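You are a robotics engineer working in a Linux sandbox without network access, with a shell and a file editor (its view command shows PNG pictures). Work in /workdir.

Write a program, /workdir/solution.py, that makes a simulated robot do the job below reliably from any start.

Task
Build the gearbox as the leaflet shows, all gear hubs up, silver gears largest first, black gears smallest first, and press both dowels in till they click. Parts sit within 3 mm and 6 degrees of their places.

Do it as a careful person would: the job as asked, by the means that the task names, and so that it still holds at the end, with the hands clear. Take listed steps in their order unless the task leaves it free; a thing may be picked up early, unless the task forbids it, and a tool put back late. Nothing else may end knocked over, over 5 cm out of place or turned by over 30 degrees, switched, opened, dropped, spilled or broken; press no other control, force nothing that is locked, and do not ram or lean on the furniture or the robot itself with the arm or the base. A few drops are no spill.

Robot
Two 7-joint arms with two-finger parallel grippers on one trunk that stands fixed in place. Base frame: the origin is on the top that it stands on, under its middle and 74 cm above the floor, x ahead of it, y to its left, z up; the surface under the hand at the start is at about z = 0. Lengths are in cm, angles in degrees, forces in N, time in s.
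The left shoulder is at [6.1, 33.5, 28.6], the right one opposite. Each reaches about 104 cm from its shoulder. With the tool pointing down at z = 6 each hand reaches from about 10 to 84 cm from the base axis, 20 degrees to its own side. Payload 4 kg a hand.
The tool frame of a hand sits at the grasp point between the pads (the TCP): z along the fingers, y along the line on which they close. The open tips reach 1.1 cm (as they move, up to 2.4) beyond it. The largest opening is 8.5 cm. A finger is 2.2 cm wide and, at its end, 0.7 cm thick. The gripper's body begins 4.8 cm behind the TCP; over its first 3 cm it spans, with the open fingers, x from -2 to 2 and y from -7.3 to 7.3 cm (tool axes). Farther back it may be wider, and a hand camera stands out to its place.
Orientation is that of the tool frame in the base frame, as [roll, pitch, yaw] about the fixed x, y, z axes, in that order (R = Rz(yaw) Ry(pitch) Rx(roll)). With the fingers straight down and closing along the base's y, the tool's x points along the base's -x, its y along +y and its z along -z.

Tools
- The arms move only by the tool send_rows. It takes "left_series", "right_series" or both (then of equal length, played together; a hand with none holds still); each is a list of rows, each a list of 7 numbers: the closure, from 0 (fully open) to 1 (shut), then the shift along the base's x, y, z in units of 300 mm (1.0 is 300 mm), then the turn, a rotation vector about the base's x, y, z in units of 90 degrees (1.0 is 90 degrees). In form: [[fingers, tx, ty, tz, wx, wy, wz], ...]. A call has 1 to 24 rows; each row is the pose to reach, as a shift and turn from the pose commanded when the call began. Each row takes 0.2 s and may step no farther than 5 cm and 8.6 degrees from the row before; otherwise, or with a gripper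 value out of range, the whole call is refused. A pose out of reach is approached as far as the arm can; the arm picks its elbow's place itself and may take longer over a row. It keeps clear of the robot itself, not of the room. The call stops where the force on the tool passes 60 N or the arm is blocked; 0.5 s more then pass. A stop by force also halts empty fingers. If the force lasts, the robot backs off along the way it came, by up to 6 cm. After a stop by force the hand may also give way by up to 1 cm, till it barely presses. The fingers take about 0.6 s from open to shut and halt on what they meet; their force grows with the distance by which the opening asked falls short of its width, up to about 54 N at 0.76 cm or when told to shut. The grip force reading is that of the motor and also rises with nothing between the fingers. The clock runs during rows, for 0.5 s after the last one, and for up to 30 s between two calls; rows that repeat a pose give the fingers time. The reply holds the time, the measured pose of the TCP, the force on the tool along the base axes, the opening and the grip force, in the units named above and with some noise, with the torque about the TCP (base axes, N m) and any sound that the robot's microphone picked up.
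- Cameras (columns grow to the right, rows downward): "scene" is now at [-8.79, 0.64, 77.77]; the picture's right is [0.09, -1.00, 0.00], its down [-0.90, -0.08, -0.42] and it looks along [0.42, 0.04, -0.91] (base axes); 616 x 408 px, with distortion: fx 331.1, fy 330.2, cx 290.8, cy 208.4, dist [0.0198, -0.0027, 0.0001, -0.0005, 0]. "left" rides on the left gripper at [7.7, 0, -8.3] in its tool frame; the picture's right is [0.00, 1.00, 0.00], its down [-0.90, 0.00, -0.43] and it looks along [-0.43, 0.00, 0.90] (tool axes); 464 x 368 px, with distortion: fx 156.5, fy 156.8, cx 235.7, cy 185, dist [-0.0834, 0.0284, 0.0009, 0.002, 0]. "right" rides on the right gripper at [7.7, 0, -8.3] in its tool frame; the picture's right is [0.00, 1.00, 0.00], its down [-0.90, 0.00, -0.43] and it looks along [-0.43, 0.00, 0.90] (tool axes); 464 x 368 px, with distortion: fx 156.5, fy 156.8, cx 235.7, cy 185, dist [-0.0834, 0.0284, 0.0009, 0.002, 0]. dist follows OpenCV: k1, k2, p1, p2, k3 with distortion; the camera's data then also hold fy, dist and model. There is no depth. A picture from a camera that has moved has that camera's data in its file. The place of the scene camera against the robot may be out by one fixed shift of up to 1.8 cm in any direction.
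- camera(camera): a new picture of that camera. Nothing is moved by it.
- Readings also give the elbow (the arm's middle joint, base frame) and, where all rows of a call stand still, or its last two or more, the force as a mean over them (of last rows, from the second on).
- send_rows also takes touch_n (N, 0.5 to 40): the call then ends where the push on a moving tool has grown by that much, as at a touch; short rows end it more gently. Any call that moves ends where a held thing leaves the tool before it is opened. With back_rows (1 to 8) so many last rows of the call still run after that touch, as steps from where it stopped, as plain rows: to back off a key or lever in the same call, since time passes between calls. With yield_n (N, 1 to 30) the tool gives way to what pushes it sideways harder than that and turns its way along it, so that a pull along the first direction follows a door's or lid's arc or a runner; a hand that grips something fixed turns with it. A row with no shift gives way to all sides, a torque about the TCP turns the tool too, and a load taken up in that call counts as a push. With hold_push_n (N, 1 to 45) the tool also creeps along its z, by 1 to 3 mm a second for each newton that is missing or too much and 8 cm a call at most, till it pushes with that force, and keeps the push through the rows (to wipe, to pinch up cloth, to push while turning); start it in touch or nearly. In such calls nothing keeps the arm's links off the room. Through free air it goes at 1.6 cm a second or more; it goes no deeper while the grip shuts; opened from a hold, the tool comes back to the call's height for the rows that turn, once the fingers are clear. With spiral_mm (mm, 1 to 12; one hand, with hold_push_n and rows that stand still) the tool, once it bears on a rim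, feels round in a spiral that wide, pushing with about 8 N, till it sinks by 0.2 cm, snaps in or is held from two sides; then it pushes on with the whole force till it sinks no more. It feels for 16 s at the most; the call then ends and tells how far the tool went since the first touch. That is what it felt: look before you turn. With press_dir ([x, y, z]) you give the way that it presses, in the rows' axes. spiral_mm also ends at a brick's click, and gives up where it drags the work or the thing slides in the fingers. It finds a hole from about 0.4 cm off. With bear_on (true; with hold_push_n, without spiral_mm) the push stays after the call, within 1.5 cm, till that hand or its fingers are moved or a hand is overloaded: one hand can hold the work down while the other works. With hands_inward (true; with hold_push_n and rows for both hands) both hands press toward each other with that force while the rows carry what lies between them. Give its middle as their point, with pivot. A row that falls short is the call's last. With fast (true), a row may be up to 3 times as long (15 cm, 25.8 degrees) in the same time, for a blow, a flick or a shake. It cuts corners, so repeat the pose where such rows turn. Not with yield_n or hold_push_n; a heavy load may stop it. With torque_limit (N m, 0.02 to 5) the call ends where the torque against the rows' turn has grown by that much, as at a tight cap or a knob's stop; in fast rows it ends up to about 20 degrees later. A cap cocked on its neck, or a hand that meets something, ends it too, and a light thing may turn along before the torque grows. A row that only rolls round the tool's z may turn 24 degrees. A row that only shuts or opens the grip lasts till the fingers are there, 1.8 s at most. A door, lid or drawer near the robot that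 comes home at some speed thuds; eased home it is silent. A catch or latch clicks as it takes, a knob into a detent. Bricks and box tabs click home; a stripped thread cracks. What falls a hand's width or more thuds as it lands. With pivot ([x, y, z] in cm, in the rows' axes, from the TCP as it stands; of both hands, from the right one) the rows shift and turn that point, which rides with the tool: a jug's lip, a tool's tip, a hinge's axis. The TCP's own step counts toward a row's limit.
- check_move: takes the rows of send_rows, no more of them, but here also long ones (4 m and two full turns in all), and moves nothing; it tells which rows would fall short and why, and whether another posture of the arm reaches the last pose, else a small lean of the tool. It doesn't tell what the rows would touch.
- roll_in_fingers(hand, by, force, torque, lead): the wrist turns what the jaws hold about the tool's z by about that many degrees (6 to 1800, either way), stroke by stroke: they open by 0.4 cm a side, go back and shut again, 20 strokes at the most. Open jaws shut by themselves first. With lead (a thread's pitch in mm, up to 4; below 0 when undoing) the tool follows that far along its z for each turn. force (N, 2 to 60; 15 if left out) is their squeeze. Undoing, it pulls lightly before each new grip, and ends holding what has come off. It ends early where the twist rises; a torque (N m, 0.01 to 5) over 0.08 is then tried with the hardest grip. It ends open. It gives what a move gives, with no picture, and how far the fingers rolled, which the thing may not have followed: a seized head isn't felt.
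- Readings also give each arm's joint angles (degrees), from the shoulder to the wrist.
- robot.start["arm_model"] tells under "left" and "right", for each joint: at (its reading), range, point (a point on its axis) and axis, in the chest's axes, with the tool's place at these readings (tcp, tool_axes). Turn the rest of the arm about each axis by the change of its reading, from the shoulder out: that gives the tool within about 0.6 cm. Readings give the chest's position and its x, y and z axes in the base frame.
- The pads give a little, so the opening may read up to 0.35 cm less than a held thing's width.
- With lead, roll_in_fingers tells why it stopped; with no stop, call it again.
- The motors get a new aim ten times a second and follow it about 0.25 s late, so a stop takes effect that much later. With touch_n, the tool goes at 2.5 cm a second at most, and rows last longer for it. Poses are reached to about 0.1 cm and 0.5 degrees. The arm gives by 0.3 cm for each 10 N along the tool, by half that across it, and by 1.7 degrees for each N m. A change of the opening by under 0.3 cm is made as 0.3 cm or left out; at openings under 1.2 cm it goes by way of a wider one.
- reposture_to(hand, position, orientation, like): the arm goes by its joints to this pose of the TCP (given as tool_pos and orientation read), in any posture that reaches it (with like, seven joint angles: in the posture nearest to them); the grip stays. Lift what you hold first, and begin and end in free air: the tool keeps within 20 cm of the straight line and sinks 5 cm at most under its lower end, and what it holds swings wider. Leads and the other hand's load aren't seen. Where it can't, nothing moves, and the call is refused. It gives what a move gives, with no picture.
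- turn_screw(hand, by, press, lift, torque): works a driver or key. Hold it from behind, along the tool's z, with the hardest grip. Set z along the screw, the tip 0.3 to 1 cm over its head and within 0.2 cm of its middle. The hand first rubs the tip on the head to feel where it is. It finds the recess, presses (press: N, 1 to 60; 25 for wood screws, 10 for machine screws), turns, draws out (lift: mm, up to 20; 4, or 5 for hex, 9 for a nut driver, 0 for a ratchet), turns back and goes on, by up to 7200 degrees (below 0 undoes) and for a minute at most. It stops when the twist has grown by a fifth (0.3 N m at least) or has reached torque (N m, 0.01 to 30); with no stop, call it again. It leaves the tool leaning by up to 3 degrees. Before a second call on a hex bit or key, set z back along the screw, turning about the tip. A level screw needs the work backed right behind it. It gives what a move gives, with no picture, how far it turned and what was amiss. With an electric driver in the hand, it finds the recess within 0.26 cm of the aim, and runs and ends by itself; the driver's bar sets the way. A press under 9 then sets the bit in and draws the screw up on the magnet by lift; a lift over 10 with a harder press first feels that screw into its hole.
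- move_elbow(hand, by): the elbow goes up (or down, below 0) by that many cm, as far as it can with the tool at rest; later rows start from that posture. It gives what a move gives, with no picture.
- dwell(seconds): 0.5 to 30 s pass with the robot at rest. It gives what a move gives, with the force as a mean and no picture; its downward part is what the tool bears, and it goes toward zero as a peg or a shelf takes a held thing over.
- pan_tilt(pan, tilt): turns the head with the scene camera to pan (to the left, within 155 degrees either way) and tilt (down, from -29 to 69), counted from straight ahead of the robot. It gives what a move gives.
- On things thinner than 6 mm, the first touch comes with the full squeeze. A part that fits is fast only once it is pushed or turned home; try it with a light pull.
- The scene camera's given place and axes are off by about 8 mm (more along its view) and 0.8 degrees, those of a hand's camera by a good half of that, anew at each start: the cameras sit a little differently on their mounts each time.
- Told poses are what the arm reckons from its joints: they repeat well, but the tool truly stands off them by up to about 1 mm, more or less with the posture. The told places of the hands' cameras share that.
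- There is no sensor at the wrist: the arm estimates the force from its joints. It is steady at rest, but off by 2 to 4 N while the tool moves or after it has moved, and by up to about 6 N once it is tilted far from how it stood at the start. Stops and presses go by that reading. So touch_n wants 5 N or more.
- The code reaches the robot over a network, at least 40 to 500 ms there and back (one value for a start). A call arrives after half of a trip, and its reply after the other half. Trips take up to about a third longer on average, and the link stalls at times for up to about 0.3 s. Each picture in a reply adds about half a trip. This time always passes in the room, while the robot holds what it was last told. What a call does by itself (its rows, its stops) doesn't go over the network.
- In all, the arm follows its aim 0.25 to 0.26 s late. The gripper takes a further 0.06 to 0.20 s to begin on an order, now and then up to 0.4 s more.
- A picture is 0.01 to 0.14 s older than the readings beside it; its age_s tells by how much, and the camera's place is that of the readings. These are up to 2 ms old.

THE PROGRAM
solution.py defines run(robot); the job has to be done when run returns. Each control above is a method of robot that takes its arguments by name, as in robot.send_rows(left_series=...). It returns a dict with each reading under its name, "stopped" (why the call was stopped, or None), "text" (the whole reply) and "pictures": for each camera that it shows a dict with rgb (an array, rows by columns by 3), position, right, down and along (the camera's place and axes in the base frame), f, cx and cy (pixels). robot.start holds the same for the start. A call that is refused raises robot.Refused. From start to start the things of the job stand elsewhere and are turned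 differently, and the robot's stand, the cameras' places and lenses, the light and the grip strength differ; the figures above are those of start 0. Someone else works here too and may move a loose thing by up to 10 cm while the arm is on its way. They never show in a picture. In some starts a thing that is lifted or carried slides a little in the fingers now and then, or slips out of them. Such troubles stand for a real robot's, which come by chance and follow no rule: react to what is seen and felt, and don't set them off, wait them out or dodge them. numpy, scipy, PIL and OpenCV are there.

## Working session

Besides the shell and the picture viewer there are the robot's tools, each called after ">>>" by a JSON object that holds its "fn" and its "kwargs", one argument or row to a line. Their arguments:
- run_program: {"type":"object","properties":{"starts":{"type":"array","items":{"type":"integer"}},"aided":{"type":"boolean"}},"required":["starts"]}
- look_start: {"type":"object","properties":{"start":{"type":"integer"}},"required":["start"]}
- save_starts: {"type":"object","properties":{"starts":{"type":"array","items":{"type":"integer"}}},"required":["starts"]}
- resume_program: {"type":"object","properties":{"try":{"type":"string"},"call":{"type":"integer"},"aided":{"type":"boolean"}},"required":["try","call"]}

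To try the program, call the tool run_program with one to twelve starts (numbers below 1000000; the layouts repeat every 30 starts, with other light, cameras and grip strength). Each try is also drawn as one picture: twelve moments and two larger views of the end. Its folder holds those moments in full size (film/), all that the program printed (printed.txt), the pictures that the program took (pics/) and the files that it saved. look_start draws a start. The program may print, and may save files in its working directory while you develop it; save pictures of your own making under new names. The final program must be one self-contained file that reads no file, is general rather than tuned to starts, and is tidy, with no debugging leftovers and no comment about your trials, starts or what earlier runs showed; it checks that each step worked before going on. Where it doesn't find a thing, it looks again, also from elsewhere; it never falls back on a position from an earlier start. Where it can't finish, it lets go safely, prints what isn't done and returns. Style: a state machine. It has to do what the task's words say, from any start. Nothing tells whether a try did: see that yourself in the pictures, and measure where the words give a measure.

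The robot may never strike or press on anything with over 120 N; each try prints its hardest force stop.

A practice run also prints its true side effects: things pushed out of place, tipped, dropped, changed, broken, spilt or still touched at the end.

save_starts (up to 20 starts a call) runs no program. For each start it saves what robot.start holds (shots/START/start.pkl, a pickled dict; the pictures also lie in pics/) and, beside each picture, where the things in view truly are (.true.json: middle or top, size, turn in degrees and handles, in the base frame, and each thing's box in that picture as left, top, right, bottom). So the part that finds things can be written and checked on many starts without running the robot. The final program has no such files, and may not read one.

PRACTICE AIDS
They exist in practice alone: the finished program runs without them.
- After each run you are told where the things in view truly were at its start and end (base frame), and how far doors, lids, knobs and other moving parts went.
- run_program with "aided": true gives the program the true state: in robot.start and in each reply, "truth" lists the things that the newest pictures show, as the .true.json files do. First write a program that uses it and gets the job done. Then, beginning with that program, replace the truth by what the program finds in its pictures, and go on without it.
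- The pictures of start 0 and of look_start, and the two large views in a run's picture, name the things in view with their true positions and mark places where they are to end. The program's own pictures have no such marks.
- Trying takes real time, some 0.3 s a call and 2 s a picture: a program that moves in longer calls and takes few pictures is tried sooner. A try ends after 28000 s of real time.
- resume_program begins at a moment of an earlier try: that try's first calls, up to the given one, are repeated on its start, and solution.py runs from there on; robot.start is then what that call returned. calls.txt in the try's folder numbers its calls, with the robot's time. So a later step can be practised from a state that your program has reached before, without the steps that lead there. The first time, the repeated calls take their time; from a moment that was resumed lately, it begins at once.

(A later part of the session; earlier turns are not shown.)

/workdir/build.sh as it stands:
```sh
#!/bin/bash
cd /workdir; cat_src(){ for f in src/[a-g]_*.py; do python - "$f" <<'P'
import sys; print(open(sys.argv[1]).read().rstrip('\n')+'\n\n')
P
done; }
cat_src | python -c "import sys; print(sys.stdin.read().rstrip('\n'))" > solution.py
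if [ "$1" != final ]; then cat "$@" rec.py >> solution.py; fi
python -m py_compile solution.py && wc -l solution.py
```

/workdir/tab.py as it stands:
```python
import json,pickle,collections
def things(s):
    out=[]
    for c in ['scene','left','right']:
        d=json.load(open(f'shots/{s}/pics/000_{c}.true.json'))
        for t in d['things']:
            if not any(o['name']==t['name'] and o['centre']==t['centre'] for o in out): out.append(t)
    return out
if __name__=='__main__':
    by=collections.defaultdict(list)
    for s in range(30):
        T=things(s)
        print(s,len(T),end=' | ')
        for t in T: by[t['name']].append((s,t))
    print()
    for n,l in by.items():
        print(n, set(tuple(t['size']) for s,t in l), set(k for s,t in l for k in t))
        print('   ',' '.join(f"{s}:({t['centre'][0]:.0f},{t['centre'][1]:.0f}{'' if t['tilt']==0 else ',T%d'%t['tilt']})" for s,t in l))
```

```bash
cd /workdir && ls runs | tail -8 && cat runs/066*/printed.txt | tail -30; cat l257.py; cat res257.py | head -60; ls runs/066*/ | head -30
```

```text
063_start252
063_start253
064_start250
065_start254
065_start255
065_start256
065_start257
066_start257
SET_ASIDE sealed bearing: it slipped out of the fingers
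PRESS sealed bearing: it is not on its seat
PRESS sealed bearing: it is not on its seat
CHOOSE sealed bearing: it is not in sight
CHOOSE sealed bearing: it is not in sight
CHOOSE sealed bearing: it is not in sight
Not fitted: sealed bearing (lay), hollow dowel (near boss), hollow dowel (far boss)
time 2228.7 calls 569 pics 191 cpu 1032 MB 642
from cal1 import *
num=lambda f:int(os.path.basename(f).split('_')[0])
def loadall(d):
    G=setups(d); cal={}; first=[]
    for s,fs in G:
        if s not in cal and len(fs)>=17:
            V=[loadpic(f) for f in fs[:17]]; sc,case,c=find_case(V[0]); case,c,_=calibrate([V[0],V[1],V[5]],case,c)
            for _ in range(2): case,c,m=calibrate(V,case,c)
            cal[s]=c; first+=V
    def get(a,b):
        out=[]
        for f in sorted([f for s,g in G for f in g],key=num):
            if a<=num(f)<=b:
                v=loadpic(f); v.side=f.split('_')[-1][:-4]; v.correct(cal[v.side]); v.n=num(f); out.append(v)
        return out
    return case,first,get
if __name__=='__main__':
    case,first,get=loadall('runs/065_start257'); print(case)
    V=get(440,900); print([(v.n,v.side[0]) for v in V]); p=np.array([41.5,-.7,1.6])
    W=[v for v in V if v.beside_hand(p) and np.linalg.norm(v.position-p)<36]; ims=[]
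    for v in W[:32]:
        im=crop(v,[],p,size=48,z=4,draw=False); cv2.putText(im,str(v.n),(4,16),0,.5,(0,255,255),1); ims.append(im)
    sheet(ims,8)

def _set_up(self):
    for arm, o, y, c in zip(self.arms, ([33.54, -2.84, 0], [33.59, -2.8, 0]), (-0.07, 0.05), ([-0.13, 0.18, -1.03, 0.36, 0.59, -0.27], [0.16, -0.46, -0.45, -0.11, 0.48, 0.11])):
        arm.case, arm.correction = Frame(np.array(o), y), np.array(c)
    self.fitted = [k for k in KINDS if k.form not in ('bearing', 'dowel')]
    self.room = Room([], self.arms[0].case, self.fitted)
    self.kind = STEPS[5][0]
    return State.SURVEY
Job.set_up = _set_up
Salvage.suspects = lambda s, k: []
calls.txt
film
film.png
left.cal
moves.txt
p001.pkl
p002.pkl
p003.pkl
p004.pkl
p005.pkl
p006.pkl
p007.pkl
p008.pkl
p009.pkl
p010.pkl
p011.pkl
p012.pkl
p013.pkl
p014.pkl
p015.pkl
p016.pkl
p017.pkl
p018.pkl
p019.pkl
p020.pkl
p021.pkl
p022.pkl
p023.pkl
p024.pkl
p025.pkl
```

```bash
cd /workdir && sed -n 268,322p src/e_room.py; grep -n "def feel_round" -A28 src/d_arm.py; grep -n "^def fit" -A40 src/c_view.py
```

```text
        doubts = np.min([np.where(mask, doubt, math.inf) for mask, doubt in places], 0)
        out_of_reach = (np.abs(GRID[..., :2] - (30, 0)) > (36, 64)).any(-1)
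        doubts[out_of_reach | (cv2.erode(self.solid, disc(0.2)) == 0)] = math.inf
        return doubts

    def scan(self, kind, rest, floor, doubts):
        """The part laid in every way on whatever is at the likely cells, with how ill it matches the pictures there."""
        aslant = rest == "aslant"
        every = 1 if kind.form == "dowel" and not aslant else 2
        spots = GRID[::every, ::every][doubts[::every, ::every] < math.inf]
        patches = np.floor(spots / 7) @ (100, 1, 0)
        for here in (spots[patches == patch] for patch in np.unique(patches)):
            views = [view for view in self.views if view.beside_hand(here.mean(0) + UP * 2)]
            views = sorted(views, key=lambda view: np.linalg.norm(view.position - here.mean(0)))[:10]
            for axis in attitudes(kind, rest):
                shape = Part(kind, -axis * kind.length / 2, axis)
                skin = shape.skin(0.6) * (0.8, 0.8, 1)
                under = cells(here[:, None] + skin)
                middles = here + UP * (floor.bare[under] - skin[:, 2]).max(1, keepdims=True)
                middles = middles[(self.solid[under].mean(1) > 0.6) & (middles[:, 2] + skin[:, 2].min() < 3)
                                  & (np.ptp(floor.bare[under], axis=1) >= 0.3 * aslant)]
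                total, count = np.zeros((2, len(middles)))
                for view in views:
                    showing = (count < 3) & view.beside_hand(middles) & ~floor.hides(middles - UP * 0.3, view.position)
                    if showing.any():
                        lines, is_edge = shape.pattern(view.position - middles[showing].mean(0))
                        lines = lines[:, 1::2] + middles[showing, None, None]
                        total[showing] += (pattern_match(view, shape, lines, is_edge, 0.5 + every / 2)
                                           - 0.22 * off_tone(shape, tone(shape, view, middles[showing])))
                        count += showing
                costs = doubts[cells(middles)] + oddity(shape) - total / (count + 0.3)
                yield from ((costs[i], shape.moved(middles[i])) for i in np.argsort(costs)[:8])

    def suspects(self, kind):
        """Where a part may be that rests on or against something else, or stands on its edge."""
        floor = self.heights(floor=self.built)
        doubts = self.doubts(kind, floor)
        for rest in ("level", "aslant", "on edge"):
            guesses, judged = [], []
            for _, guess in sorted(self.scan(kind, rest, floor, doubts), key=cost_of):
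                if len(guesses) < 20 and all(np.linalg.norm(guess.middle - other.middle) > 0.6 for other in guesses):
                    guesses.append(guess)
                    part, cost = self.judge(guess, floor, floor.props(guess))
                    judged.append((cost + doubts[cells(guess.middle)] + oddity(guess), part))
            judged.sort(key=cost_of)
            distinct = [part for i, (cost, part) in enumerate(judged)
                        if cost < -0.15 and all(apart(part.middle, better.middle) > 1.5 for _, better in judged[:i])]
            yield from distinct[:3]

    def examine(self, guess, views):
        """A suspected part fitted to new, close pictures, and how badly it matches them."""
        self.views = self.views + views
        floor = self.heights(floor=self.built)
        ways = [guess] + [guess.flipped()] * (guess.kind.form == "gear" or guess.is_lying_shaft)
        judged = [(*self.judge(floor.settled(way), floor), 0.0) for way in ways]
144:    def feel_round(self):
145-        """Searches in a spiral till what it holds sinks in."""
146-        self.follow([self.aim], hold=3, hold_push_n=10, spiral_mm=5, press_dir=[0, 0, -1])
147-        self.aim = self.pose
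148-
149-    def grip(self, gap):
150-        """Sets the opening; 0 is the hardest grip."""
151-        self.loaded = False
152-        self.closure = float(np.clip(1 - gap / WIDEST, 0, 1))
153-        self.go(self.aim, hold=2)
154-
155-    def polar(self, pose):
156-        """A pose as its bearing and distance from the shoulder, its height, and the hand's twist, lean and roll."""
157-        position, axes = pose
158-        bearing, yaw = heading(position - self.shoulder), heading((axes[1, 1], -axes[0, 1]))
159-        roll = math.degrees(math.asin(axes[2, 1]))
160-        along = rot_x(-roll) @ rot_z(-yaw) @ axes[:, 2]
161-        return np.array([bearing, apart(position, self.shoulder), position[2], wrap(yaw - bearing + 180),
162-                         heading((-along[2], along[0])), roll])
163-
164-    def arc(self, start, end, bulge=0.0, haste=0.0, fineness=1):
165-        """Poses from one to another that swing round the shoulder, so that the wrist never winds up.
166-
167-        The way bulges outward by so much, and with haste the hand takes on its new lean earlier.
168-        """
169-        a, b = self.polar(start), self.polar(end)
170-        d = b - a
171-        length = np.linalg.norm([math.radians(d[0]) * max(a[1], b[1]), abs(d[1]) + 2 * abs(bulge), d[2]])
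172-        rows = math.ceil(max(1, length / 3.5, math.hypot(d[0] + d[3], d[4], d[5]) / 7.5))
177:def fit(part, views, freedoms, hidden=None):
178-    """The part shifted and turned till its edges lie on those in the pictures, and how well they then match.
179-
180-    Each freedom is a shift and a turn (six numbers): the most by which the part may be off in that way.
181-    """
182-    freedoms, score = np.array(freedoms, float), 0.0
183-    pixel = min(view.cm_per_pixel(part.middle) for view in views)
184-    lever = math.hypot(part.kind.length / 2, part.kind.radius)
185-    spans = np.linalg.norm(freedoms.reshape(-1, 2, 3), axis=2) @ (1, math.radians(lever)) / pixel
186-    most = {1: 40, 2: 14, 3: 6}.get(len(freedoms), 2)
187-    while True:
188-        counts = np.clip(np.ceil(spans), 3 if most > 2 else 2, most)
189-        moves = lattice(*[np.arange(-n, n + 1) / n for n in counts]) @ freedoms
190-        rotations, total, count = turn(moves[:, 3:]), 0, 0
191-        for view in views:
192-            lines, is_edge = part.pattern(view.position)
193-            showing = ~(view.behind_hand(lines) | (hidden is not None and hidden(lines, view.position))).any(1)
194-            lines, is_edge = lines[showing], is_edge[showing]
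195-            if is_edge.any():
196-                turned = (lines - part.middle).reshape(-1, 3) @ rotations.transpose(0, 2, 1)
197-                moved = (turned + part.middle + moves[:, None, :3]).reshape(len(moves), *lines.shape)
198-                width = max(1.0, 0.7 * (spans / counts).max())
199-                total += is_edge.sum() * pattern_match(view, part, moved, is_edge, width)
200-                count += is_edge.sum()
201-        if count < 5:
202-            return part, 0.0
203-        best = np.argmax(total)
204-        part, score = part.moved(moves[best, :3], rotations[best]), float(total[best] / count)
205-        if (spans / counts).max() < 0.2:
206-            return part, score
207-        shrink = np.minimum(1.3 / counts, 0.6)
208-        freedoms, spans = freedoms * shrink[:, None], spans * shrink
209-
210-
211-def slide(direction, by):
212-    return np.r_[np.array(direction) * by, 0, 0, 0]
213-
214-
215-def swivel(axis, by):
216-    return np.r_[0, 0, 0, np.array(axis) * by]
217-
```

```bash
cd /workdir && ls runs/066_start257/pics | tail -n +1 | awk 'NR<=75' | tr '\n' ' '; grep -n "stopped\|left the\|slip" runs/066_start257/calls.txt | head -20; sed -n 1,5p runs/066_start257/calls.txt; cat cal1.py | head -50
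```

```text
1000_left.json 1000_left.png 1002_left.json 1002_left.png 1004_left.json 1004_left.png 1006_left.json 1006_left.png 1008_left.json 1008_left.png 1010_left.json 1010_left.png 1012_left.json 1012_left.png 1014_left.json 1014_left.png 1016_left.json 1016_left.png 1022_left.json 1022_left.png 1024_left.json 1024_left.png 1026_left.json 1026_left.png 1032_right.json 1032_right.png 1035_right.json 1035_right.png 1037_right.json 1037_right.png 459_left.json 459_left.png 461_left.json 461_left.png 463_left.json 463_left.png 465_left.json 465_left.png 467_left.json 467_left.png 469_left.json 469_left.png 471_left.json 471_left.png 473_left.json 473_left.png 476_left.json 476_left.png 478_left.json 478_left.png 480_left.json 480_left.png 486_right.json 486_right.png 488_right.json 488_right.png 490_right.json 490_right.png 492_right.json 492_right.png 494_right.json 494_right.png 496_right.json 496_right.png 498_right.json 498_right.png 500_right.json 500_right.png 502_right.json 502_right.png 505_right.json 505_right.png 507_right.json 507_right.png 512_right.json 1 1.0 s send_rows
2 9.2 s reposture_to
3 10.4 s send_rows
4 17.8 s reposture_to
5 19.6 s send_rows
from dev import *
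import json
from PIL import Image
MA=np.array([[0,1,0],[-0.903,0,-0.43],[-0.43,0,0.903]]).T
def loadpic(f,gap=0.0):
    j=json.load(open(f[:-4]+'.json')); j['rgb']=np.array(Image.open(f).convert('RGB'))
    A=np.array([j['right'],j['down'],j['along']]).T
    u,_,vt=np.linalg.svd(A@MA.T); ax=u@vt
    v=View(j,(np.array(j['position'])-ax@MOUNT,ax),gap,np.zeros(6)); v.file=f; return v
def setups(d):
    fs=[f for f in sorted(glob.glob(d+'/pics/*.png')) if not os.path.basename(f).startswith('000')]
    groups=[]
    for f in fs:
        s=f.split('_')[-1][:-4]
        if groups and groups[-1][0]==s: groups[-1][1].append(f)
        else: groups.append((s,[f]))
    return groups
if __name__=='__main__':
  for d in sys.argv[1:]:
    for s,fs in setups(d)[:4]:
        if len(fs)<17: break
        V=[loadpic(f) for f in fs[:17]]
        score,case=find_case(V[0]); high=[V[0],V[1],V[5]]
        case1,c,m0=calibrate(high,case,np.zeros(6)); out=[]
        for _ in range(3):
            case1,c,m=calibrate(V,case1,c); out.append(m)
        print(d[5:],s,len(fs),'score %.3f'%score,case.origin[:2],case.yaw,'m0 %.2f'%m0,np.array(out),case1.origin[:2],'%.2f'%case1.yaw,c,flush=True)
```

```bash
cd /workdir && ./build.sh final >/dev/null; cat dev.py | head -40; ls runs/066_start257/pics/*.png | xargs -n1 basename | sort -n | sed -n 20,70p | tr '\n' ' '; sed -n 1,400p runs/066_start257/moves.txt | cut -c1-170 | sed -n 95,200p
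```

```text
import glob,pickle,time,sys,os
exec(''.join(open(f).read() for f in sorted(glob.glob('/workdir/src/[a-g]_*.py'))))
np.set_printoptions(precision=2,suppress=True,linewidth=200)
from tab import things
def loadv(f):
    r=pickle.load(open(f,'rb')); h=list(r['pictures'])[0]; S=r['state']
    pose=np.array(S[h+'_tool_pos']),Rotation.from_euler('xyz',S[h+'_orientation'],degrees=True).as_matrix(); v=View(r['pictures'][h],pose,S[h+'_finger_gap'],np.zeros(6)); v.side=h; v.tag=r.get('tag'); v.truth=r.get('truth'); v.file=f; v.state=S
    v.pose=np.array(S[h+'_tool_pos']),Rotation.from_euler('xyz',S[h+'_orientation'],degrees=True).as_matrix()
    return v
def gam(im,g=.7): return np.ascontiguousarray((255*np.clip(im,0,1)**g).astype(np.uint8)[...,::-1])
def loadrun(d):
    V=[loadv(f) for f in sorted(glob.glob(d+'/p*.pkl'))]
    for v in V:
        o,y,c=pickle.load(open(f'{d}/{v.side}.cal','rb')); v.correct(c)
    return V,Frame(o,y)
def alltruth(V):
    T=[]
    for v in V:
        for t in v.truth or []:
            if not any(o['name']==t['name'] and apart(o['centre'],t['centre'])<.3 for o in T) and any(k.name==t['name'] for k in KINDS): T.append(t)
    return T
def crop(v,parts,c=None,size=56,z=3,draw=True):
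    u=v.project(parts[0].middle if c is None else c); im=cv2.resize(cv2.getRectSubPix(gam(v.colour),(size,size),tuple(map(float,u))),None,fx=z,fy=z,interpolation=cv2.INTER_CUBIC)
    for p,col in zip(parts,((0,0,255),(255,255,0),(0,255,255))):
        if not draw: break
        e,ie=p.pattern(v.position); e=e[ie]; e=e[~v.behind_hand(e).any(1)]
        for q in ((v.project(e[:,::2])-u+(size-1)/2+.5)*z-.5).reshape(-1,2): cv2.circle(im,tuple(np.round(q).astype(int).tolist()),1,col,-1)
    return im
def sheet(ims,n,f='v/a.png'):
    ims=list(ims)+[ims[0]*0]*(-len(ims)%n); cv2.imwrite(f,np.vstack([np.hstack(ims[i:i+n]) for i in range(0,len(ims),n)]))
def recal(d):
    V,case=loadrun(d)
    for side in('left','right'):
        W=[v for v in V if v.side==side and 'set_up' in v.tag]; o,y,c=pickle.load(open(f'{d}/{side}.cal','rb')); fr=Frame(o,y)
        for v in W: v.correct(c)
        for _ in range(2): fr,c,miss=calibrate(W,fr,c)
        pickle.dump((fr.origin,fr.yaw,c),open(f'{d}/{side}.cal','wb')); print(d[-7:],side,fr.origin[:2],'%.2f'%fr.yaw,c,'miss %.2f'%miss)
502_right.png 505_right.png 507_right.png 512_right.png 514_right.png 516_right.png 520_right.png 522_right.png 524_right.png 530_right.png 532_right.png 534_right.png 541_left.png 543_left.png 545_left.png 554_right.png 556_right.png 558_right.png 562_right.png 569_right.png 605_right.png 615_right.png 617_right.png 619_right.png 621_right.png 623_right.png 625_right.png 627_right.png 629_right.png 631_right.png 633_right.png 635_right.png 642_left.png 644_left.png 646_left.png 649_left.png 651_left.png 653_left.png 655_left.png 657_left.png 659_left.png 661_left.png 663_left.png 669_left.png 671_left.png 673_left.png 677_left.png 683_left.png 697_left.png 699_left.png 701_left.png 89 1036.0 search.seek.examine.look_around.park.travel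 [sealed bearing] l move  [27.53, 2.53, 10.62] [-180, 0, 60] F [-0.6, -1.4, 0.3] gap 0.0  j [68, 26, 18, 117, -13, 39
90 1041.4 search.seek.examine.look_around.park.travel [sealed bearing] l send  [30.75, 54.87, 19.94] [180, 0, 36] F [0.2, -3.2, 1.5] gap 0.0  j [4, 15, 56, 117, -15, 55, 
91 1043.6 search.seek.examine.look_around.park.travel [sealed bearing] l send  [29.99, 58.01, 32.02] [180, 0, 35] F [0.3, -0.5, -0.1] gap 0.0  j [3, 7, 57, 100, -6, 77, 2
92 1044.8 search.seek.examine.look_around [sealed bearing] r send  [29.96, -58.05, 31.96] [-180, 0, -35] F [-2.4, -0.3, -0.9] gap 0.0  j [-9, 6, 42, 100, -4, 76, 16] 
93 1045.8 search.seek.examine.look_around.travel [sealed bearing] r move  [29.96, -58.05, 31.96] [-180, 0, -35] F [-2.4, -0.3, -1.0] gap 0.0  j [-9, 6, 42, 100, -4, 76, 1
94 1051.9 search.seek.examine.look_around.travel [sealed bearing] r send  [30.12, -3.37, 19.95] [180, 0, -2] F [-0.7, 1.5, 0.2] gap 0.0  j [56, 17, 6, 108, -2, 55, -51] 
95 1054.9 search.seek.examine.look_around.travel [sealed bearing] r send  [28.11, -0.36, 8.94] [180, 0, 0] F [-2.1, 1.5, 0.6] gap 0.0  j [60, 29, 6, 114, -4, 36, -52] 
96 PIC 35 search.seek.examine.look_around
97 1059.3 search.seek.examine.look_around.travel [sealed bearing] r send  [28.05, -0.39, 11.18] [180, 0, 75] F [-1.2, 0.6, -0.4] gap 0.0  j [46, 28, -14, 113, 10, 40, 9] 
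98 PIC 36 search.seek.examine.look_around
99 1063.5 search.seek.examine.look_around.travel [sealed bearing] r send  [28.09, -0.39, 9.88] [180, 0, 150] F [-0.6, 0.3, -0.9] gap 0.0  j [33, 32, -31, 113, 24, 41, 71]
100 PIC 37 search.seek.examine.look_around
100 NOTE salvage sealed bearing [-5.48  2.43  2.42] -> [-5.48  2.43  2.42] [ 1.   -0.08  0.  ] 0.00
101 1078.6 pick [sealed bearing] r send  [28.09, -0.38, 9.88] [180, 0, 150] F [-0.7, 0.3, -0.7] gap 4.24  j [33, 32, -31, 113, 24, 41, 71] 
102 1084.2 pick.travel [sealed bearing] r send  [50.12, -29.54, 16.5] [180, 0, -8] F [-2.1, 1.3, -1.4] gap 4.24  j [8, 27, 5, 100, -3, 53, -10] 
103 1086.3 pick.travel [sealed bearing] r send  [52.23, -31.32, 4.93] [180, 0, -15] F [-1.7, 1.0, -0.4] gap 4.24  j [6, 40, 6, 103, -6, 37, -12] 
104 PIC 38 pick
104 NOTE confirm sealed bearing [ 52.21 -31.31   0.5 ] -> (array([-0.04, -0.11,  0.  ]), array([0., 0., 1.]))
105 1087.6 pick [sealed bearing] r send  [52.22, -31.43, 4.42] [180, 0, -15] F [-1.1, 1.2, -0.7] gap 4.24  j [6, 40, 6, 103, -6, 37, -12] 
106 1089.4 pick [sealed bearing] r send {'touch_n': 8} [52.21, -31.47, 2.48] [180, 0, -15] F [-0.6, -0.5, -0.1] gap 4.24  j [5, 43, 5, 104, -6, 34, -12] 
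107 1090.8 pick.take_hold [sealed bearing] r send  [52.22, -31.47, 2.5] [180, 0, -15] F [-0.7, -0.6, 0.1] gap 3.17  j [6, 43, 5, 104, -6, 34, -12] 
108 1096.4 insert.travel [sealed bearing] r send  [45.08, 1.42, 18.2] [180, 0, 105] F [-2.0, 0.8, -1.2] gap 3.17 foot 15.71 j [25, 38, -28, 81, 18, 65, 49] 
109 1097.4 insert.travel [sealed bearing] r send  [45.1, 1.38, 18.14] [180, 0, 105] F [-2.0, 0.8, -1.1] gap 3.17 foot 15.65 j [25, 38, -28, 81, 18, 65, 49] 
110 PIC 39 insert.has_slid
111 1100.4 insert.travel [sealed bearing] r send  [33.62, 1.37, 18.07] [180, 0, 105] F [-1.9, 1.4, -0.7] gap 3.17 foot 15.58 j [30, 29, -30, 98, 16, 57, 38] 
112 1102.1 insert [sealed bearing] r send {'touch_n': 8} [33.64, 1.41, 16.23] [-180, 0, 105] F [-2.9, 1.1, -2.9] gap 3.17 foot 13.74 j [30, 30, -30, 99, 18, 55, 38] ['sto
113 1103.7 insert [sealed bearing] r send {'touch_n': 22} [33.65, 1.52, 15.88] [180, 0, 105] F [-3.0, 1.0, -3.4] gap 3.17 foot 13.39 j [31, 31, -30, 100, 18, 54, 37] ['st
114 1105.2 press [sealed bearing] r send  [33.6, 1.38, 16.04] [180, 0, 105] F [-2.2, 1.0, -1.2] gap 4.16  j [31, 30, -30, 100, 18, 54, 37] 
115 1106.2 press [sealed bearing] r send  [33.6, 1.37, 19.47] [180, 0, 105] F [-2.1, 1.5, -1.8] gap 4.16  j [30, 28, -31, 97, 16, 60, 39] 
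116 1107.6 press [sealed bearing] r send  [33.6, 1.37, 19.46] [180, 0, 105] F [-2.1, 1.6, -1.7] gap 1.56  j [30, 28, -31, 97, 16, 60, 39] 
117 1109.8 press.travel [sealed bearing] r send  [33.58, 1.39, 19.28] [180, 0, 105] F [-1.7, 1.2, -0.9] gap 1.56  j [30, 28, -31, 97, 16, 60, 39] 
118 1111.8 press [sealed bearing] r send {'touch_n': 8} [33.62, 1.42, 16.94] [180, 0, 105] F [-2.6, 1.9, -0.7] gap 1.56  j [30, 30, -30, 99, 17, 56, 38] ['stopped in row 
119 1113.0 press [sealed bearing] r send  [33.69, 1.44, 16.93] [180, 0, 105] F [-2.0, 0.9, 3.2] gap 1.56  j [30, 30, -30, 99, 17, 55, 38] 
120 1114.3 press [sealed bearing] r send  [33.7, 1.49, 16.93] [180, 0, 105] F [-2.7, -0.5, 11.3] gap 1.56  j [31, 30, -30, 99, 17, 56, 38] 
121 1115.5 press [sealed bearing] r send  [33.67, 1.52, 16.94] [180, 0, 105] F [-2.9, -1.5, 16.8] gap 1.56  j [31, 30, -30, 99, 18, 55, 37] 
122 1116.7 press [sealed bearing] r send  [33.71, 1.56, 16.93] [179, 0, 105] F [-3.2, -1.8, 24.0] gap 1.56  j [31, 30, -30, 99, 18, 55, 38] 
123 1117.8 press [sealed bearing] r send  [33.67, 1.58, 16.91] [179, 0, 105] F [-2.9, -1.8, 25.4] gap 1.56  j [31, 30, -30, 99, 18, 55, 37] 
124 1119.1 press [sealed bearing] r send  [33.67, 1.56, 16.69] [179, 0, 105] F [-2.8, -1.9, 26.4] gap 1.56  j [31, 30, -30, 100, 18, 55, 37] 
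125 1120.4 press [sealed bearing] r send  [33.67, 1.6, 16.55] [179, 0, 105] F [-2.9, -2.6, 28.6] gap 1.56  j [31, 30, -30, 100, 18, 54, 37] 
126 1121.6 press [sealed bearing] r send  [33.61, 1.52, 16.31] [179, 0, 105] F [-3.0, -2.1, 27.1] gap 1.56  j [31, 30, -30, 100, 18, 54, 37] 
127 1122.8 press [sealed bearing] r send  [33.61, 1.45, 16.09] [179, -1, 105] F [-2.5, -1.9, 26.2] gap 1.56  j [31, 30, -30, 100, 18, 53, 37] 
128 1124.0 press [sealed bearing] r send  [33.6, 1.46, 15.98] [179, 0, 105] F [-1.9, -2.5, 27.2] gap 1.56  j [31, 30, -30, 100, 18, 53, 37] 
129 1125.2 press [sealed bearing] r send  [33.59, 1.43, 15.82] [179, 0, 105] F [-0.1, -2.8, 27.6] gap 1.61  j [31, 30, -30, 101, 18, 53, 37] 
130 1126.4 press [sealed bearing] r send  [33.59, 1.43, 15.61] [179, 0, 105] F [-0.4, -3.3, 28.1] gap 1.61  j [31, 30, -29, 101, 18, 53, 37] 
131 1127.6 press [sealed bearing] r send  [33.59, 1.4, 15.37] [179, -1, 105] F [-1.4, -1.8, 27.7] gap 1.56  j [31, 30, -29, 101, 18, 52, 37] 
132 1128.8 press [sealed bearing] r send  [33.59, 1.41, 15.23] [179, -1, 105] F [-1.0, -2.5, 27.9] gap 1.56  j [31, 31, -29, 101, 18, 52, 36] 
133 1130.0 press [sealed bearing] r send  [33.59, 1.39, 15.01] [179, -1, 105] F [-1.3, -0.9, 27.4] gap 1.56  j [31, 31, -29, 102, 19, 52, 36] 
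134 1131.2 press [sealed bearing] r send  [33.58, 1.38, 14.88] [179, -1, 105] F [-1.0, -1.1, 27.4] gap 1.61  j [31, 31, -29, 102, 19, 51, 36] 
135 1132.4 press [sealed bearing] r send  [33.58, 1.38, 14.69] [179, -1, 105] F [0.4, -0.5, 26.9] gap 1.61  j [31, 31, -29, 102, 19, 51, 36] 
136 1133.6 press [sealed bearing] r send  [33.58, 1.37, 14.52] [179, -1, 105] F [-0.1, -0.1, 26.4] gap 1.61  j [31, 31, -29, 102, 19, 50, 36] 
137 1134.8 press [sealed bearing] r send  [33.59, 1.38, 14.34] [179, -1, 105] F [-1.3, -1.2, 27.5] gap 1.61  j [31, 31, -29, 102, 19, 50, 36] 
138 1136.0 press [sealed bearing] r send  [33.57, 1.38, 14.33] [179, -1, 105] F [-0.7, -1.6, 31.1] gap 1.61  j [31, 31, -29, 102, 19, 50, 36] 
139 1137.2 press [sealed bearing] r send  [33.57, 1.38, 14.33] [179, -1, 105] F [-0.9, -2.0, 33.1] gap 1.61  j [31, 31, -29, 102, 19, 50, 36] 
140 1138.4 press [sealed bearing] r send  [33.57, 1.39, 14.33] [179, -1, 105] F [-1.5, -2.9, 37.2] gap 1.61  j [31, 31, -29, 102, 19, 50, 36] 
141 1139.6 press [sealed bearing] r send  [33.57, 1.39, 14.32] [179, -1, 105] F [-2.0, -3.7, 41.3] gap 1.64  j [32, 31, -29, 102, 19, 50, 36] 
142 1140.8 press [sealed bearing] r send  [33.17, 0.97, 19.18] [-180, 0, 105] F [-1.1, 0.5, -1.4] gap 1.56  j [30, 27, -31, 98, 16, 59, 39] 
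143 1142.5 pick [sealed bearing] r send  [33.14, 1.0, 19.2] [-180, 0, 105] F [-1.2, 0.4, -1.3] gap 4.63  j [30, 27, -31, 98, 16, 59, 39] 
144 1147.9 pick.travel [sealed bearing] r send  [42.5, -1.19, 7.39] [180, 12, -25] F [-2.3, 0.0, -1.4] gap 4.63  j [34, 43, -1, 91, -12, 53, -52] 
145 1149.1 pick.travel [sealed bearing] r send  [42.51, -1.17, 7.42] [-180, 12, -25] F [-2.5, 0.2, -1.5] gap 4.63  j [34, 43, -1, 91, -12, 53, -52] 
146 PIC 40 pick
146 NOTE confirm sealed bearing [41.53 -0.75  1.66] -> (array([0.05, 0.01, 0.  ]), array([ 0.92, -0.39, -0.01]))
147 1150.5 pick [sealed bearing] r send  [42.61, -1.12, 6.9] [-180, 12, -23] F [-1.0, 2.0, -1.6] gap 4.63  j [34, 44, -1, 90, -11, 53, -50] 
148 1152.9 pick [sealed bearing] r send {'touch_n': 8} [42.6, -1.15, 3.28] [-180, 12, -23] F [-1.7, 2.9, -0.3] gap 4.63  j [34, 47, -2, 92, -12, 48, -49] 
149 1154.5 pick.take_hold [sealed bearing] r send  [42.62, -1.14, 3.29] [-180, 12, -23] F [-1.7, 3.1, -0.2] gap 3.2  j [34, 47, -2, 92, -12, 48, -49] 
150 1156.9 set_aside.travel [sealed bearing] r send  [43.55, 7.0, 9.82] [180, 2, 8] F [-0.8, 1.0, -0.8] gap 0.0 foot 8.00 j [44, 45, -4, 79, 2, 58, -39] ['stopped in row 
151 1158.5 recover [sealed bearing] r send  [43.56, 7.03, 9.85] [-180, 2, 8] F [-1.2, 1.4, -1.0] gap 4.76  j [44, 45, -4, 79, 2, 58, -39] 
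152 1159.9 survey.tour [sealed bearing] r send  [43.55, 6.94, 22.05] [-180, 2, 8] F [-0.5, 1.6, -2.1] gap 4.76  j [44, 38, -4, 69, 1, 75, -39] 
153 1161.5 survey.tour [sealed bearing] r send  [43.55, 6.94, 22.0] [-180, 2, 8] F [-0.9, 1.7, -2.1] gap 0.0  j [44, 38, -4, 69, 1, 75, -39] 
154 1165.4 survey.tour.look_from [sealed bearing] r send  [10.97, -8.02, 21.99] [-180, 20, 80] F [0.7, 0.2, 0.1] gap 0.0  j [57, 17, -28, 110, 6, 75, -8] 
155 PIC 41 survey.tour.look_from
156 1169.2 survey.tour.look_from [sealed bearing] r send  [21.9, -5.81, 20.0] [180, 0, 0] F [-0.5, 1.3, -1.3] gap 0.0  j [50, 10, -11, 118, 2, 53, -62] 
157 PIC 42 survey.tour.look_from
158 1171.4 survey.tour.look_from [sealed bearing] r send  [30.9, -5.82, 19.99] [180, 0, 0] F [-1.4, 0.4, -0.8] gap 0.0  j [42, 16, -7, 110, 2, 55, -50] 
159 PIC 43 survey.tour.look_from
160 1173.3 survey.tour.look_from [sealed bearing] r send  [25.97, -2.02, 21.96] [180, 0, 0] F [-0.5, 2.2, -0.5] gap 0.0  j [49, 14, -10, 107, 3, 59, -60] 
161 PIC 44 survey.tour.look_from
162 1176.3 survey.tour.look_from [sealed bearing] r send  [43.99, -12.05, 22.03] [180, 0, 0] F [-1.3, 1.0, -0.9] gap 0.0  j [26, 22, -3, 96, 1, 62, -30] 
163 PIC 45 survey.tour.look_from
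164 1179.5 survey.tour.look_from [sealed bearing] r send  [20.91, -18.83, 21.94] [180, 0, 0] F [0.2, 1.1, -1.2] gap 0.0  j [33, -7, -9, 131, -1, 56, -41] 
165 PIC 46 survey.tour.look_from
166 1182.1 survey.tour.look_from [sealed bearing] r send  [34.89, -18.85, 22.02] [180, 0, 0] F [-2.0, 1.4, -0.8] gap 0.0  j [25, 8, -1, 115, 0, 57, -26] 
167 PIC 47 survey.tour.look_from
168 1185.6 survey.tour.look_from [sealed bearing] r send  [47.95, -40.03, 22.0] [-180, 0, 65] F [-1.5, 2.3, -1.5] gap 0.0  j [-9, 21, 0, 98, 0, 62, 74] 
169 PIC 48 survey.tour.look_from
170 1189.1 survey.tour.look_from [sealed bearing] r send  [22.03, -33.03, 21.97] [-180, 25, 0] F [-1.0, 1.6, -0.9] gap 0.0  j [7, 7, 8, 124, 0, 75, 2] 
171 PIC 49 survey.tour.look_from
172 1192.3 survey.tour.look_from [sealed bearing] r send  [30.02, -52.01, 21.96] [-180, 0, -35] F [-1.5, 0.6, 0.1] gap 0.0  j [-15, 6, 26, 118, -3, 56, 8] 
173 PIC 50 survey.tour.look_from
174 1195.4 survey.tour.look_from [sealed bearing] r send  [9.99, -57.96, 22.0] [-180, 25, -80] F [0.4, -0.7, -2.6] gap 0.0  j [-48, 21, 44, 109, -10, 80, 17] 
175 PIC 51 survey.tour.look_from
176 1198.3 survey.tour [sealed bearing] r send  [30.03, -57.94, 32.0] [180, 0, -35] F [-1.9, 0.9, -0.4] gap 0.0  j [-21, 5, 28, 99, -2, 76, 14] 
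177 1199.3 survey.tour [sealed bearing] l send  [29.98, 58.0, 32.01] [180, 0, 35] F [1.0, -1.7, 1.0] gap 0.0  j [3, 7, 56, 100, -6, 77, 20] 
178 1200.5 survey.tour [sealed bearing] l send  [29.98, 58.0, 32.01] [180, 0, 35] F [1.1, -1.7, 1.0] gap 0.0  j [3, 7, 56, 100, -6, 77, 20] 
179 1201.4 survey.tour [sealed bearing] l move  [29.98, 58.0, 32.01] [180, 0, 35] F [1.0, -1.7, 1.0] gap 0.0  j [3, 7, 56, 100, -6, 77, 20] ['left hand out of reach, appr
180 1206.9 survey.tour.look_from [sealed bearing] l send  [11.0, 7.97, 21.95] [-180, 20, -80] F [-0.1, -1.1, 1.3] gap 0.0  j [76, 15, -3, 111, 1, 74, 0] 
181 1207.9 survey.tour.look_from [sealed bearing] l send  [11.02, 7.98, 21.95] [-180, 20, -80] F [-0.1, -1.1, 1.3] gap 0.0  j [76, 15, -3, 111, 1, 74, 0] 
182 PIC 52 survey.tour.look_from
183 1211.7 survey.tour.look_from [sealed bearing] l send  [21.86, 4.17, 20.02] [180, 0, 0] F [0.7, -1.5, -0.4] gap 0.0  j [74, 10, 15, 117, -4, 53, -57] 
184 PIC 53 survey.tour.look_from
185 1213.9 survey.tour.look_from [sealed bearing] l send  [30.9, 4.17, 19.95] [180, 0, 0] F [-2.0, -2.3, 2.0] gap 0.0  j [63, 17, 18, 108, -6, 55, -42] 
186 PIC 54 survey.tour.look_from
187 1215.9 survey.tour.look_from [sealed bearing] l send  [25.99, 2.02, 21.99] [180, 0, 0] F [0.0, -0.7, 2.2] gap 0.0  j [70, 14, 16, 108, -4, 58, -52] 
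188 PIC 55 survey.tour.look_from
189 1218.8 survey.tour.look_from [sealed bearing] l send  [43.93, 12.01, 21.97] [180, 0, 0] F [-0.8, -1.6, -0.2] gap 0.0  j [45, 22, 22, 97, -9, 63, -20] 
190 PIC 56 survey.tour.look_from
191 1222.0 survey.tour.look_from [sealed bearing] l send  [20.88, 23.23, 21.98] [180, 0, 0] F [-0.9, -1.8, 1.6] gap 0.0  j [55, -13, 17, 135, 4, 58, -40] 
```

```bash
cd /workdir && grep -n "PIC 6[3-9]\|PIC 70\|NOTE" runs/066_start257/moves.txt | cut -c1-200 | sed -n 1,30p; awk '$1>=225 && $1<=262' runs/066_start257/moves.txt | cut -c1-220
```

```text
54:53 NOTE found [('sealed bearing', [52.2, -31.3, 0.5]), ('hollow dowel', [36.2, -22.4, 0.6]), ('hollow dowel', [17.5, -13.2, 0.6])]
63:61 NOTE verify sealed bearing [ 52.21 -31.31   0.5 ] [0. 0. 1.] -> (array([ 52.21, -31.31,   0.5 ]), array([0., 0., 1.])) [-0.55 -0.54]
64:61 NOTE suspects sealed bearing 0 []
72:68 NOTE verify sealed bearing [41.69 -0.75  1.76] [ 0.91 -0.4   0.11] -> (array([41.53, -0.75,  1.66]), array([ 0.91, -0.42, -0.01])) [ 0.48 -0.39]
82:77 NOTE verify sealed bearing [41.52 -0.74  1.69] [-0.92  0.4   0.03] -> (array([41.54, -0.77,  1.63]), array([-0.92,  0.4 ,  0.01])) [ 0.28 -0.39]
94:88 NOTE verify sealed bearing [27.5   2.5   2.42] [ 1.   -0.01  0.  ] -> (array([27.39,  2.11,  3.87]), array([ 0.99, -0.02, -0.15])) [ 0.51 -0.1 ]
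107:100 NOTE salvage sealed bearing [-5.48  2.43  2.42] -> [-5.48  2.43  2.42] [ 1.   -0.08  0.  ] 0.00
112:104 NOTE confirm sealed bearing [ 52.21 -31.31   0.5 ] -> (array([-0.04, -0.11,  0.  ]), array([0., 0., 1.]))
155:146 NOTE confirm sealed bearing [41.53 -0.75  1.66] -> (array([0.05, 0.01, 0.  ]), array([ 0.92, -0.39, -0.01]))
213:203 NOTE found [('sealed bearing', [42.3, 6.3, 0.5]), ('hollow dowel', [36.2, -22.4, 0.6]), ('hollow dowel', [17.5, -13.2, 0.6])]
218:208 PIC 63 search.examine.look_around
220:210 PIC 64 search.examine.look_around
222:212 PIC 65 search.examine.look_around
223:212 NOTE verify sealed bearing [42.31  6.33  0.5 ] [0. 0. 1.] -> (array([42.13,  6.35,  0.5 ]), array([0., 0., 1.])) [-0.51 -0.58]
227:216 PIC 66 pick
228:216 NOTE confirm sealed bearing [42.13  6.35  0.5 ] -> (array([-0.51, -0.17,  0.  ]), array([0., 0., 1.]))
233:221 PIC 67 insert.has_slid
247:235 PIC 68 survey.tour.look_from
249:237 PIC 69 survey.tour.look_from
251:239 PIC 70 survey.tour.look_from
295:282 NOTE found [('hollow dowel', [36.2, -22.5, 0.6]), ('hollow dowel', [17.4, -13.2, 0.6])]
296:282 NOTE suspects sealed bearing 0 []
306:291 NOTE salvage sealed bearing [-2.9  16.06  5.11] -> [-2.9  16.06  5.11] [-0.6   0.76 -0.26] 0.00
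316:300 NOTE verify sealed bearing [27.37  2.48  3.06] [-1.    0.02  0.09] -> (array([27.46,  2.1 ,  3.93]), array([-1.  ,  0.02,  0.1 ])) [ 0.84 -0.11]
325:308 NOTE salvage sealed bearing [-5.46  3.1   2.42] -> [-5.46  3.1   2.42] [ 1.   -0.06  0.  ] 0.00
388:370 NOTE found [('hollow dowel', [36.2, -22.5, 0.6]), ('hollow dowel', [17.6, -13.3, 0.6])]
389:370 NOTE suspects sealed bearing 0 []
399:379 NOTE verify sealed bearing [27.54  2.7   4.11] [-0.99  0.08  0.08] -> (array([27.93,  1.95,  3.75]), array([-0.96,  0.06, -0.29])) [ 0.55 -0.02]
408:387 NOTE verify sealed bearing [27.27  1.06  3.47] [-0.99  0.04  0.14] -> (array([27.81,  1.  ,  3.91]), array([-0.95,  0.07, -0.3 ])) [0.65 0.39]
419:397 NOTE salvage sealed bearing [-5.57  1.98  2.53] -> [-5.57  1.98  2.53] [-1.    0.07  0.05] 0.00
225 1291.9 press [sealed bearing] l send  [33.72, -3.39, 14.68] [180, 24, -75] F [-0.6, -1.8, 3.4] gap 4.24  j [61, 45, 7, 74, 3, 84, 19] 
226 1292.9 press [sealed bearing] l send  [33.72, -3.36, 17.89] [180, 24, -75] F [0.3, -1.1, -0.2] gap 4.24  j [61, 43, 7, 71, 3, 88, 19] 
227 1294.3 press [sealed bearing] l send  [33.73, -3.36, 17.91] [180, 24, -75] F [0.4, -1.1, -0.3] gap 1.64  j [61, 43, 7, 71, 3, 88, 19] 
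228 1297.2 press.travel [sealed bearing] l send  [33.56, -2.86, 17.83] [180, 0, -75] F [0.9, -1.6, 0.4] gap 1.64  j [54, 27, 3, 97, -2, 56, 25] 
229 1299.7 press [sealed bearing] l send {'touch_n': 8} [33.63, -2.89, 13.89] [180, 0, -75] F [-0.8, -1.8, 1.4] gap 1.64  j [54, 30, 3, 100, -2, 50, 25] 
230 1300.7 press [sealed bearing] l send  [33.62, -2.91, 17.81] [180, 0, -75] F [-0.5, -0.5, 0.9] gap 1.64  j [54, 27, 3, 97, -2, 56, 25] 
231 1302.3 recover [sealed bearing] l send  [33.62, -2.91, 17.8] [180, 0, -75] F [-0.5, -0.5, 1.1] gap 4.24  j [54, 27, 3, 97, -2, 56, 25] 
232 1303.3 survey.tour [sealed bearing] l send  [33.59, -2.91, 21.99] [180, 0, -75] F [-1.5, -3.2, 1.1] gap 4.24  j [54, 24, 3, 93, -2, 63, 24] 
233 1305.0 survey.tour [sealed bearing] l send  [33.6, -2.93, 22.01] [180, 0, -75] F [-1.5, -3.3, 1.5] gap 0.0  j [54, 24, 3, 93, -2, 63, 24] 
234 1308.1 survey.tour.look_from [sealed bearing] l send  [11.07, 7.98, 22.01] [180, 20, -80] F [1.8, -2.0, 0.5] gap 0.0  j [75, 14, -4, 111, 1, 74, 0] 
235 PIC 68 survey.tour.look_from
236 1312.0 survey.tour.look_from [sealed bearing] l send  [21.86, 4.14, 20.05] [180, 0, 0] F [-1.1, -2.1, 0.0] gap 0.0  j [73, 10, 14, 117, -3, 53, -57] 
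237 PIC 69 survey.tour.look_from
238 1314.1 survey.tour.look_from [sealed bearing] l send  [30.9, 4.1, 20.01] [180, 0, 0] F [-0.6, -3.5, 1.4] gap 0.0  j [62, 17, 17, 108, -6, 55, -42] 
239 PIC 70 survey.tour.look_from
240 1316.1 survey.tour.look_from [sealed bearing] l send  [26.07, 1.93, 22.06] [180, 0, 0] F [-0.5, -1.0, 2.5] gap 0.0  j [69, 14, 15, 108, -4, 58, -52] 
241 PIC 71 survey.tour.look_from
242 1319.2 survey.tour.look_from [sealed bearing] l send  [44.04, 11.98, 21.99] [180, 0, 0] F [-0.4, -3.0, 1.2] gap 0.0  j [44, 22, 22, 97, -9, 62, -19] 
243 PIC 72 survey.tour.look_from
244 1322.3 survey.tour.look_from [sealed bearing] l send  [20.94, 23.15, 21.96] [180, 0, 0] F [-0.9, -3.0, 1.9] gap 0.0  j [54, -13, 16, 135, 4, 58, -39] 
245 PIC 73 survey.tour.look_from
246 1324.9 survey.tour.look_from [sealed bearing] l send  [34.94, 23.09, 22.01] [180, 0, 0] F [-0.7, -0.6, 1.3] gap 0.0  j [44, 6, 28, 119, -4, 56, -13] 
247 PIC 74 survey.tour.look_from
248 1328.2 survey.tour.look_from [sealed bearing] l send  [48.07, 39.94, 22.01] [180, 0, -65] F [-1.0, -1.3, 3.3] gap 0.0  j [3, 21, 17, 98, -7, 62, 82] 
249 PIC 75 survey.tour.look_from
250 1331.8 survey.tour.look_from [sealed bearing] l send  [22.03, 32.94, 22.03] [180, 25, 0] F [0.5, -2.2, 2.6] gap 0.0  j [22, 7, 25, 124, -2, 75, 4] 
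251 PIC 76 survey.tour.look_from
252 1335.0 survey.tour.look_from [sealed bearing] l send  [30.02, 51.95, 22.01] [180, 0, 35] F [0.4, -2.3, 0.6] gap 0.0  j [2, 7, 46, 119, -6, 56, 11] 
253 PIC 77 survey.tour.look_from
254 1338.0 survey.tour.look_from [sealed bearing] l send  [10.01, 57.95, 22.07] [180, 25, 80] F [-1.4, -2.7, 1.4] gap 0.0  j [-38, 26, 60, 110, -14, 82, 25] 
255 PIC 78 survey.tour.look_from
256 1340.9 survey.tour [sealed bearing] l send  [30.1, 57.88, 32.08] [180, 0, 35] F [-0.1, -0.9, 2.4] gap 0.0  j [-5, 6, 47, 99, -5, 77, 18] 
257 1341.9 survey.tour [sealed bearing] r send  [30.0, -57.96, 31.99] [180, 0, -35] F [-1.3, 1.5, -1.0] gap 0.0  j [-21, 5, 28, 99, -2, 76, 14] 
258 1343.1 survey.tour [sealed bearing] r send  [30.0, -57.96, 31.99] [180, 0, -35] F [-1.3, 1.5, -0.9] gap 0.0  j [-21, 5, 28, 99, -2, 76, 14] 
259 1348.5 survey.tour.look_from [sealed bearing] r send  [11.0, -8.0, 22.01] [180, 20, 80] F [-0.2, 1.1, -1.3] gap 0.0  j [55, 17, -31, 110, 7, 75, -9] 
260 1349.5 survey.tour.look_from [sealed bearing] r send  [11.04, -8.0, 22.02] [180, 20, 80] F [-0.2, 1.1, -1.2] gap 0.0  j [55, 17, -31, 110, 7, 75, -9] 
261 PIC 79 survey.tour.look_from
262 1353.2 survey.tour.look_from [sealed bearing] r send  [21.9, -5.73, 19.95] [180, 0, 0] F [-2.9, 2.4, -0.5] gap 0.0  j [48, 10, -13, 118, 3, 53, -63] 
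```

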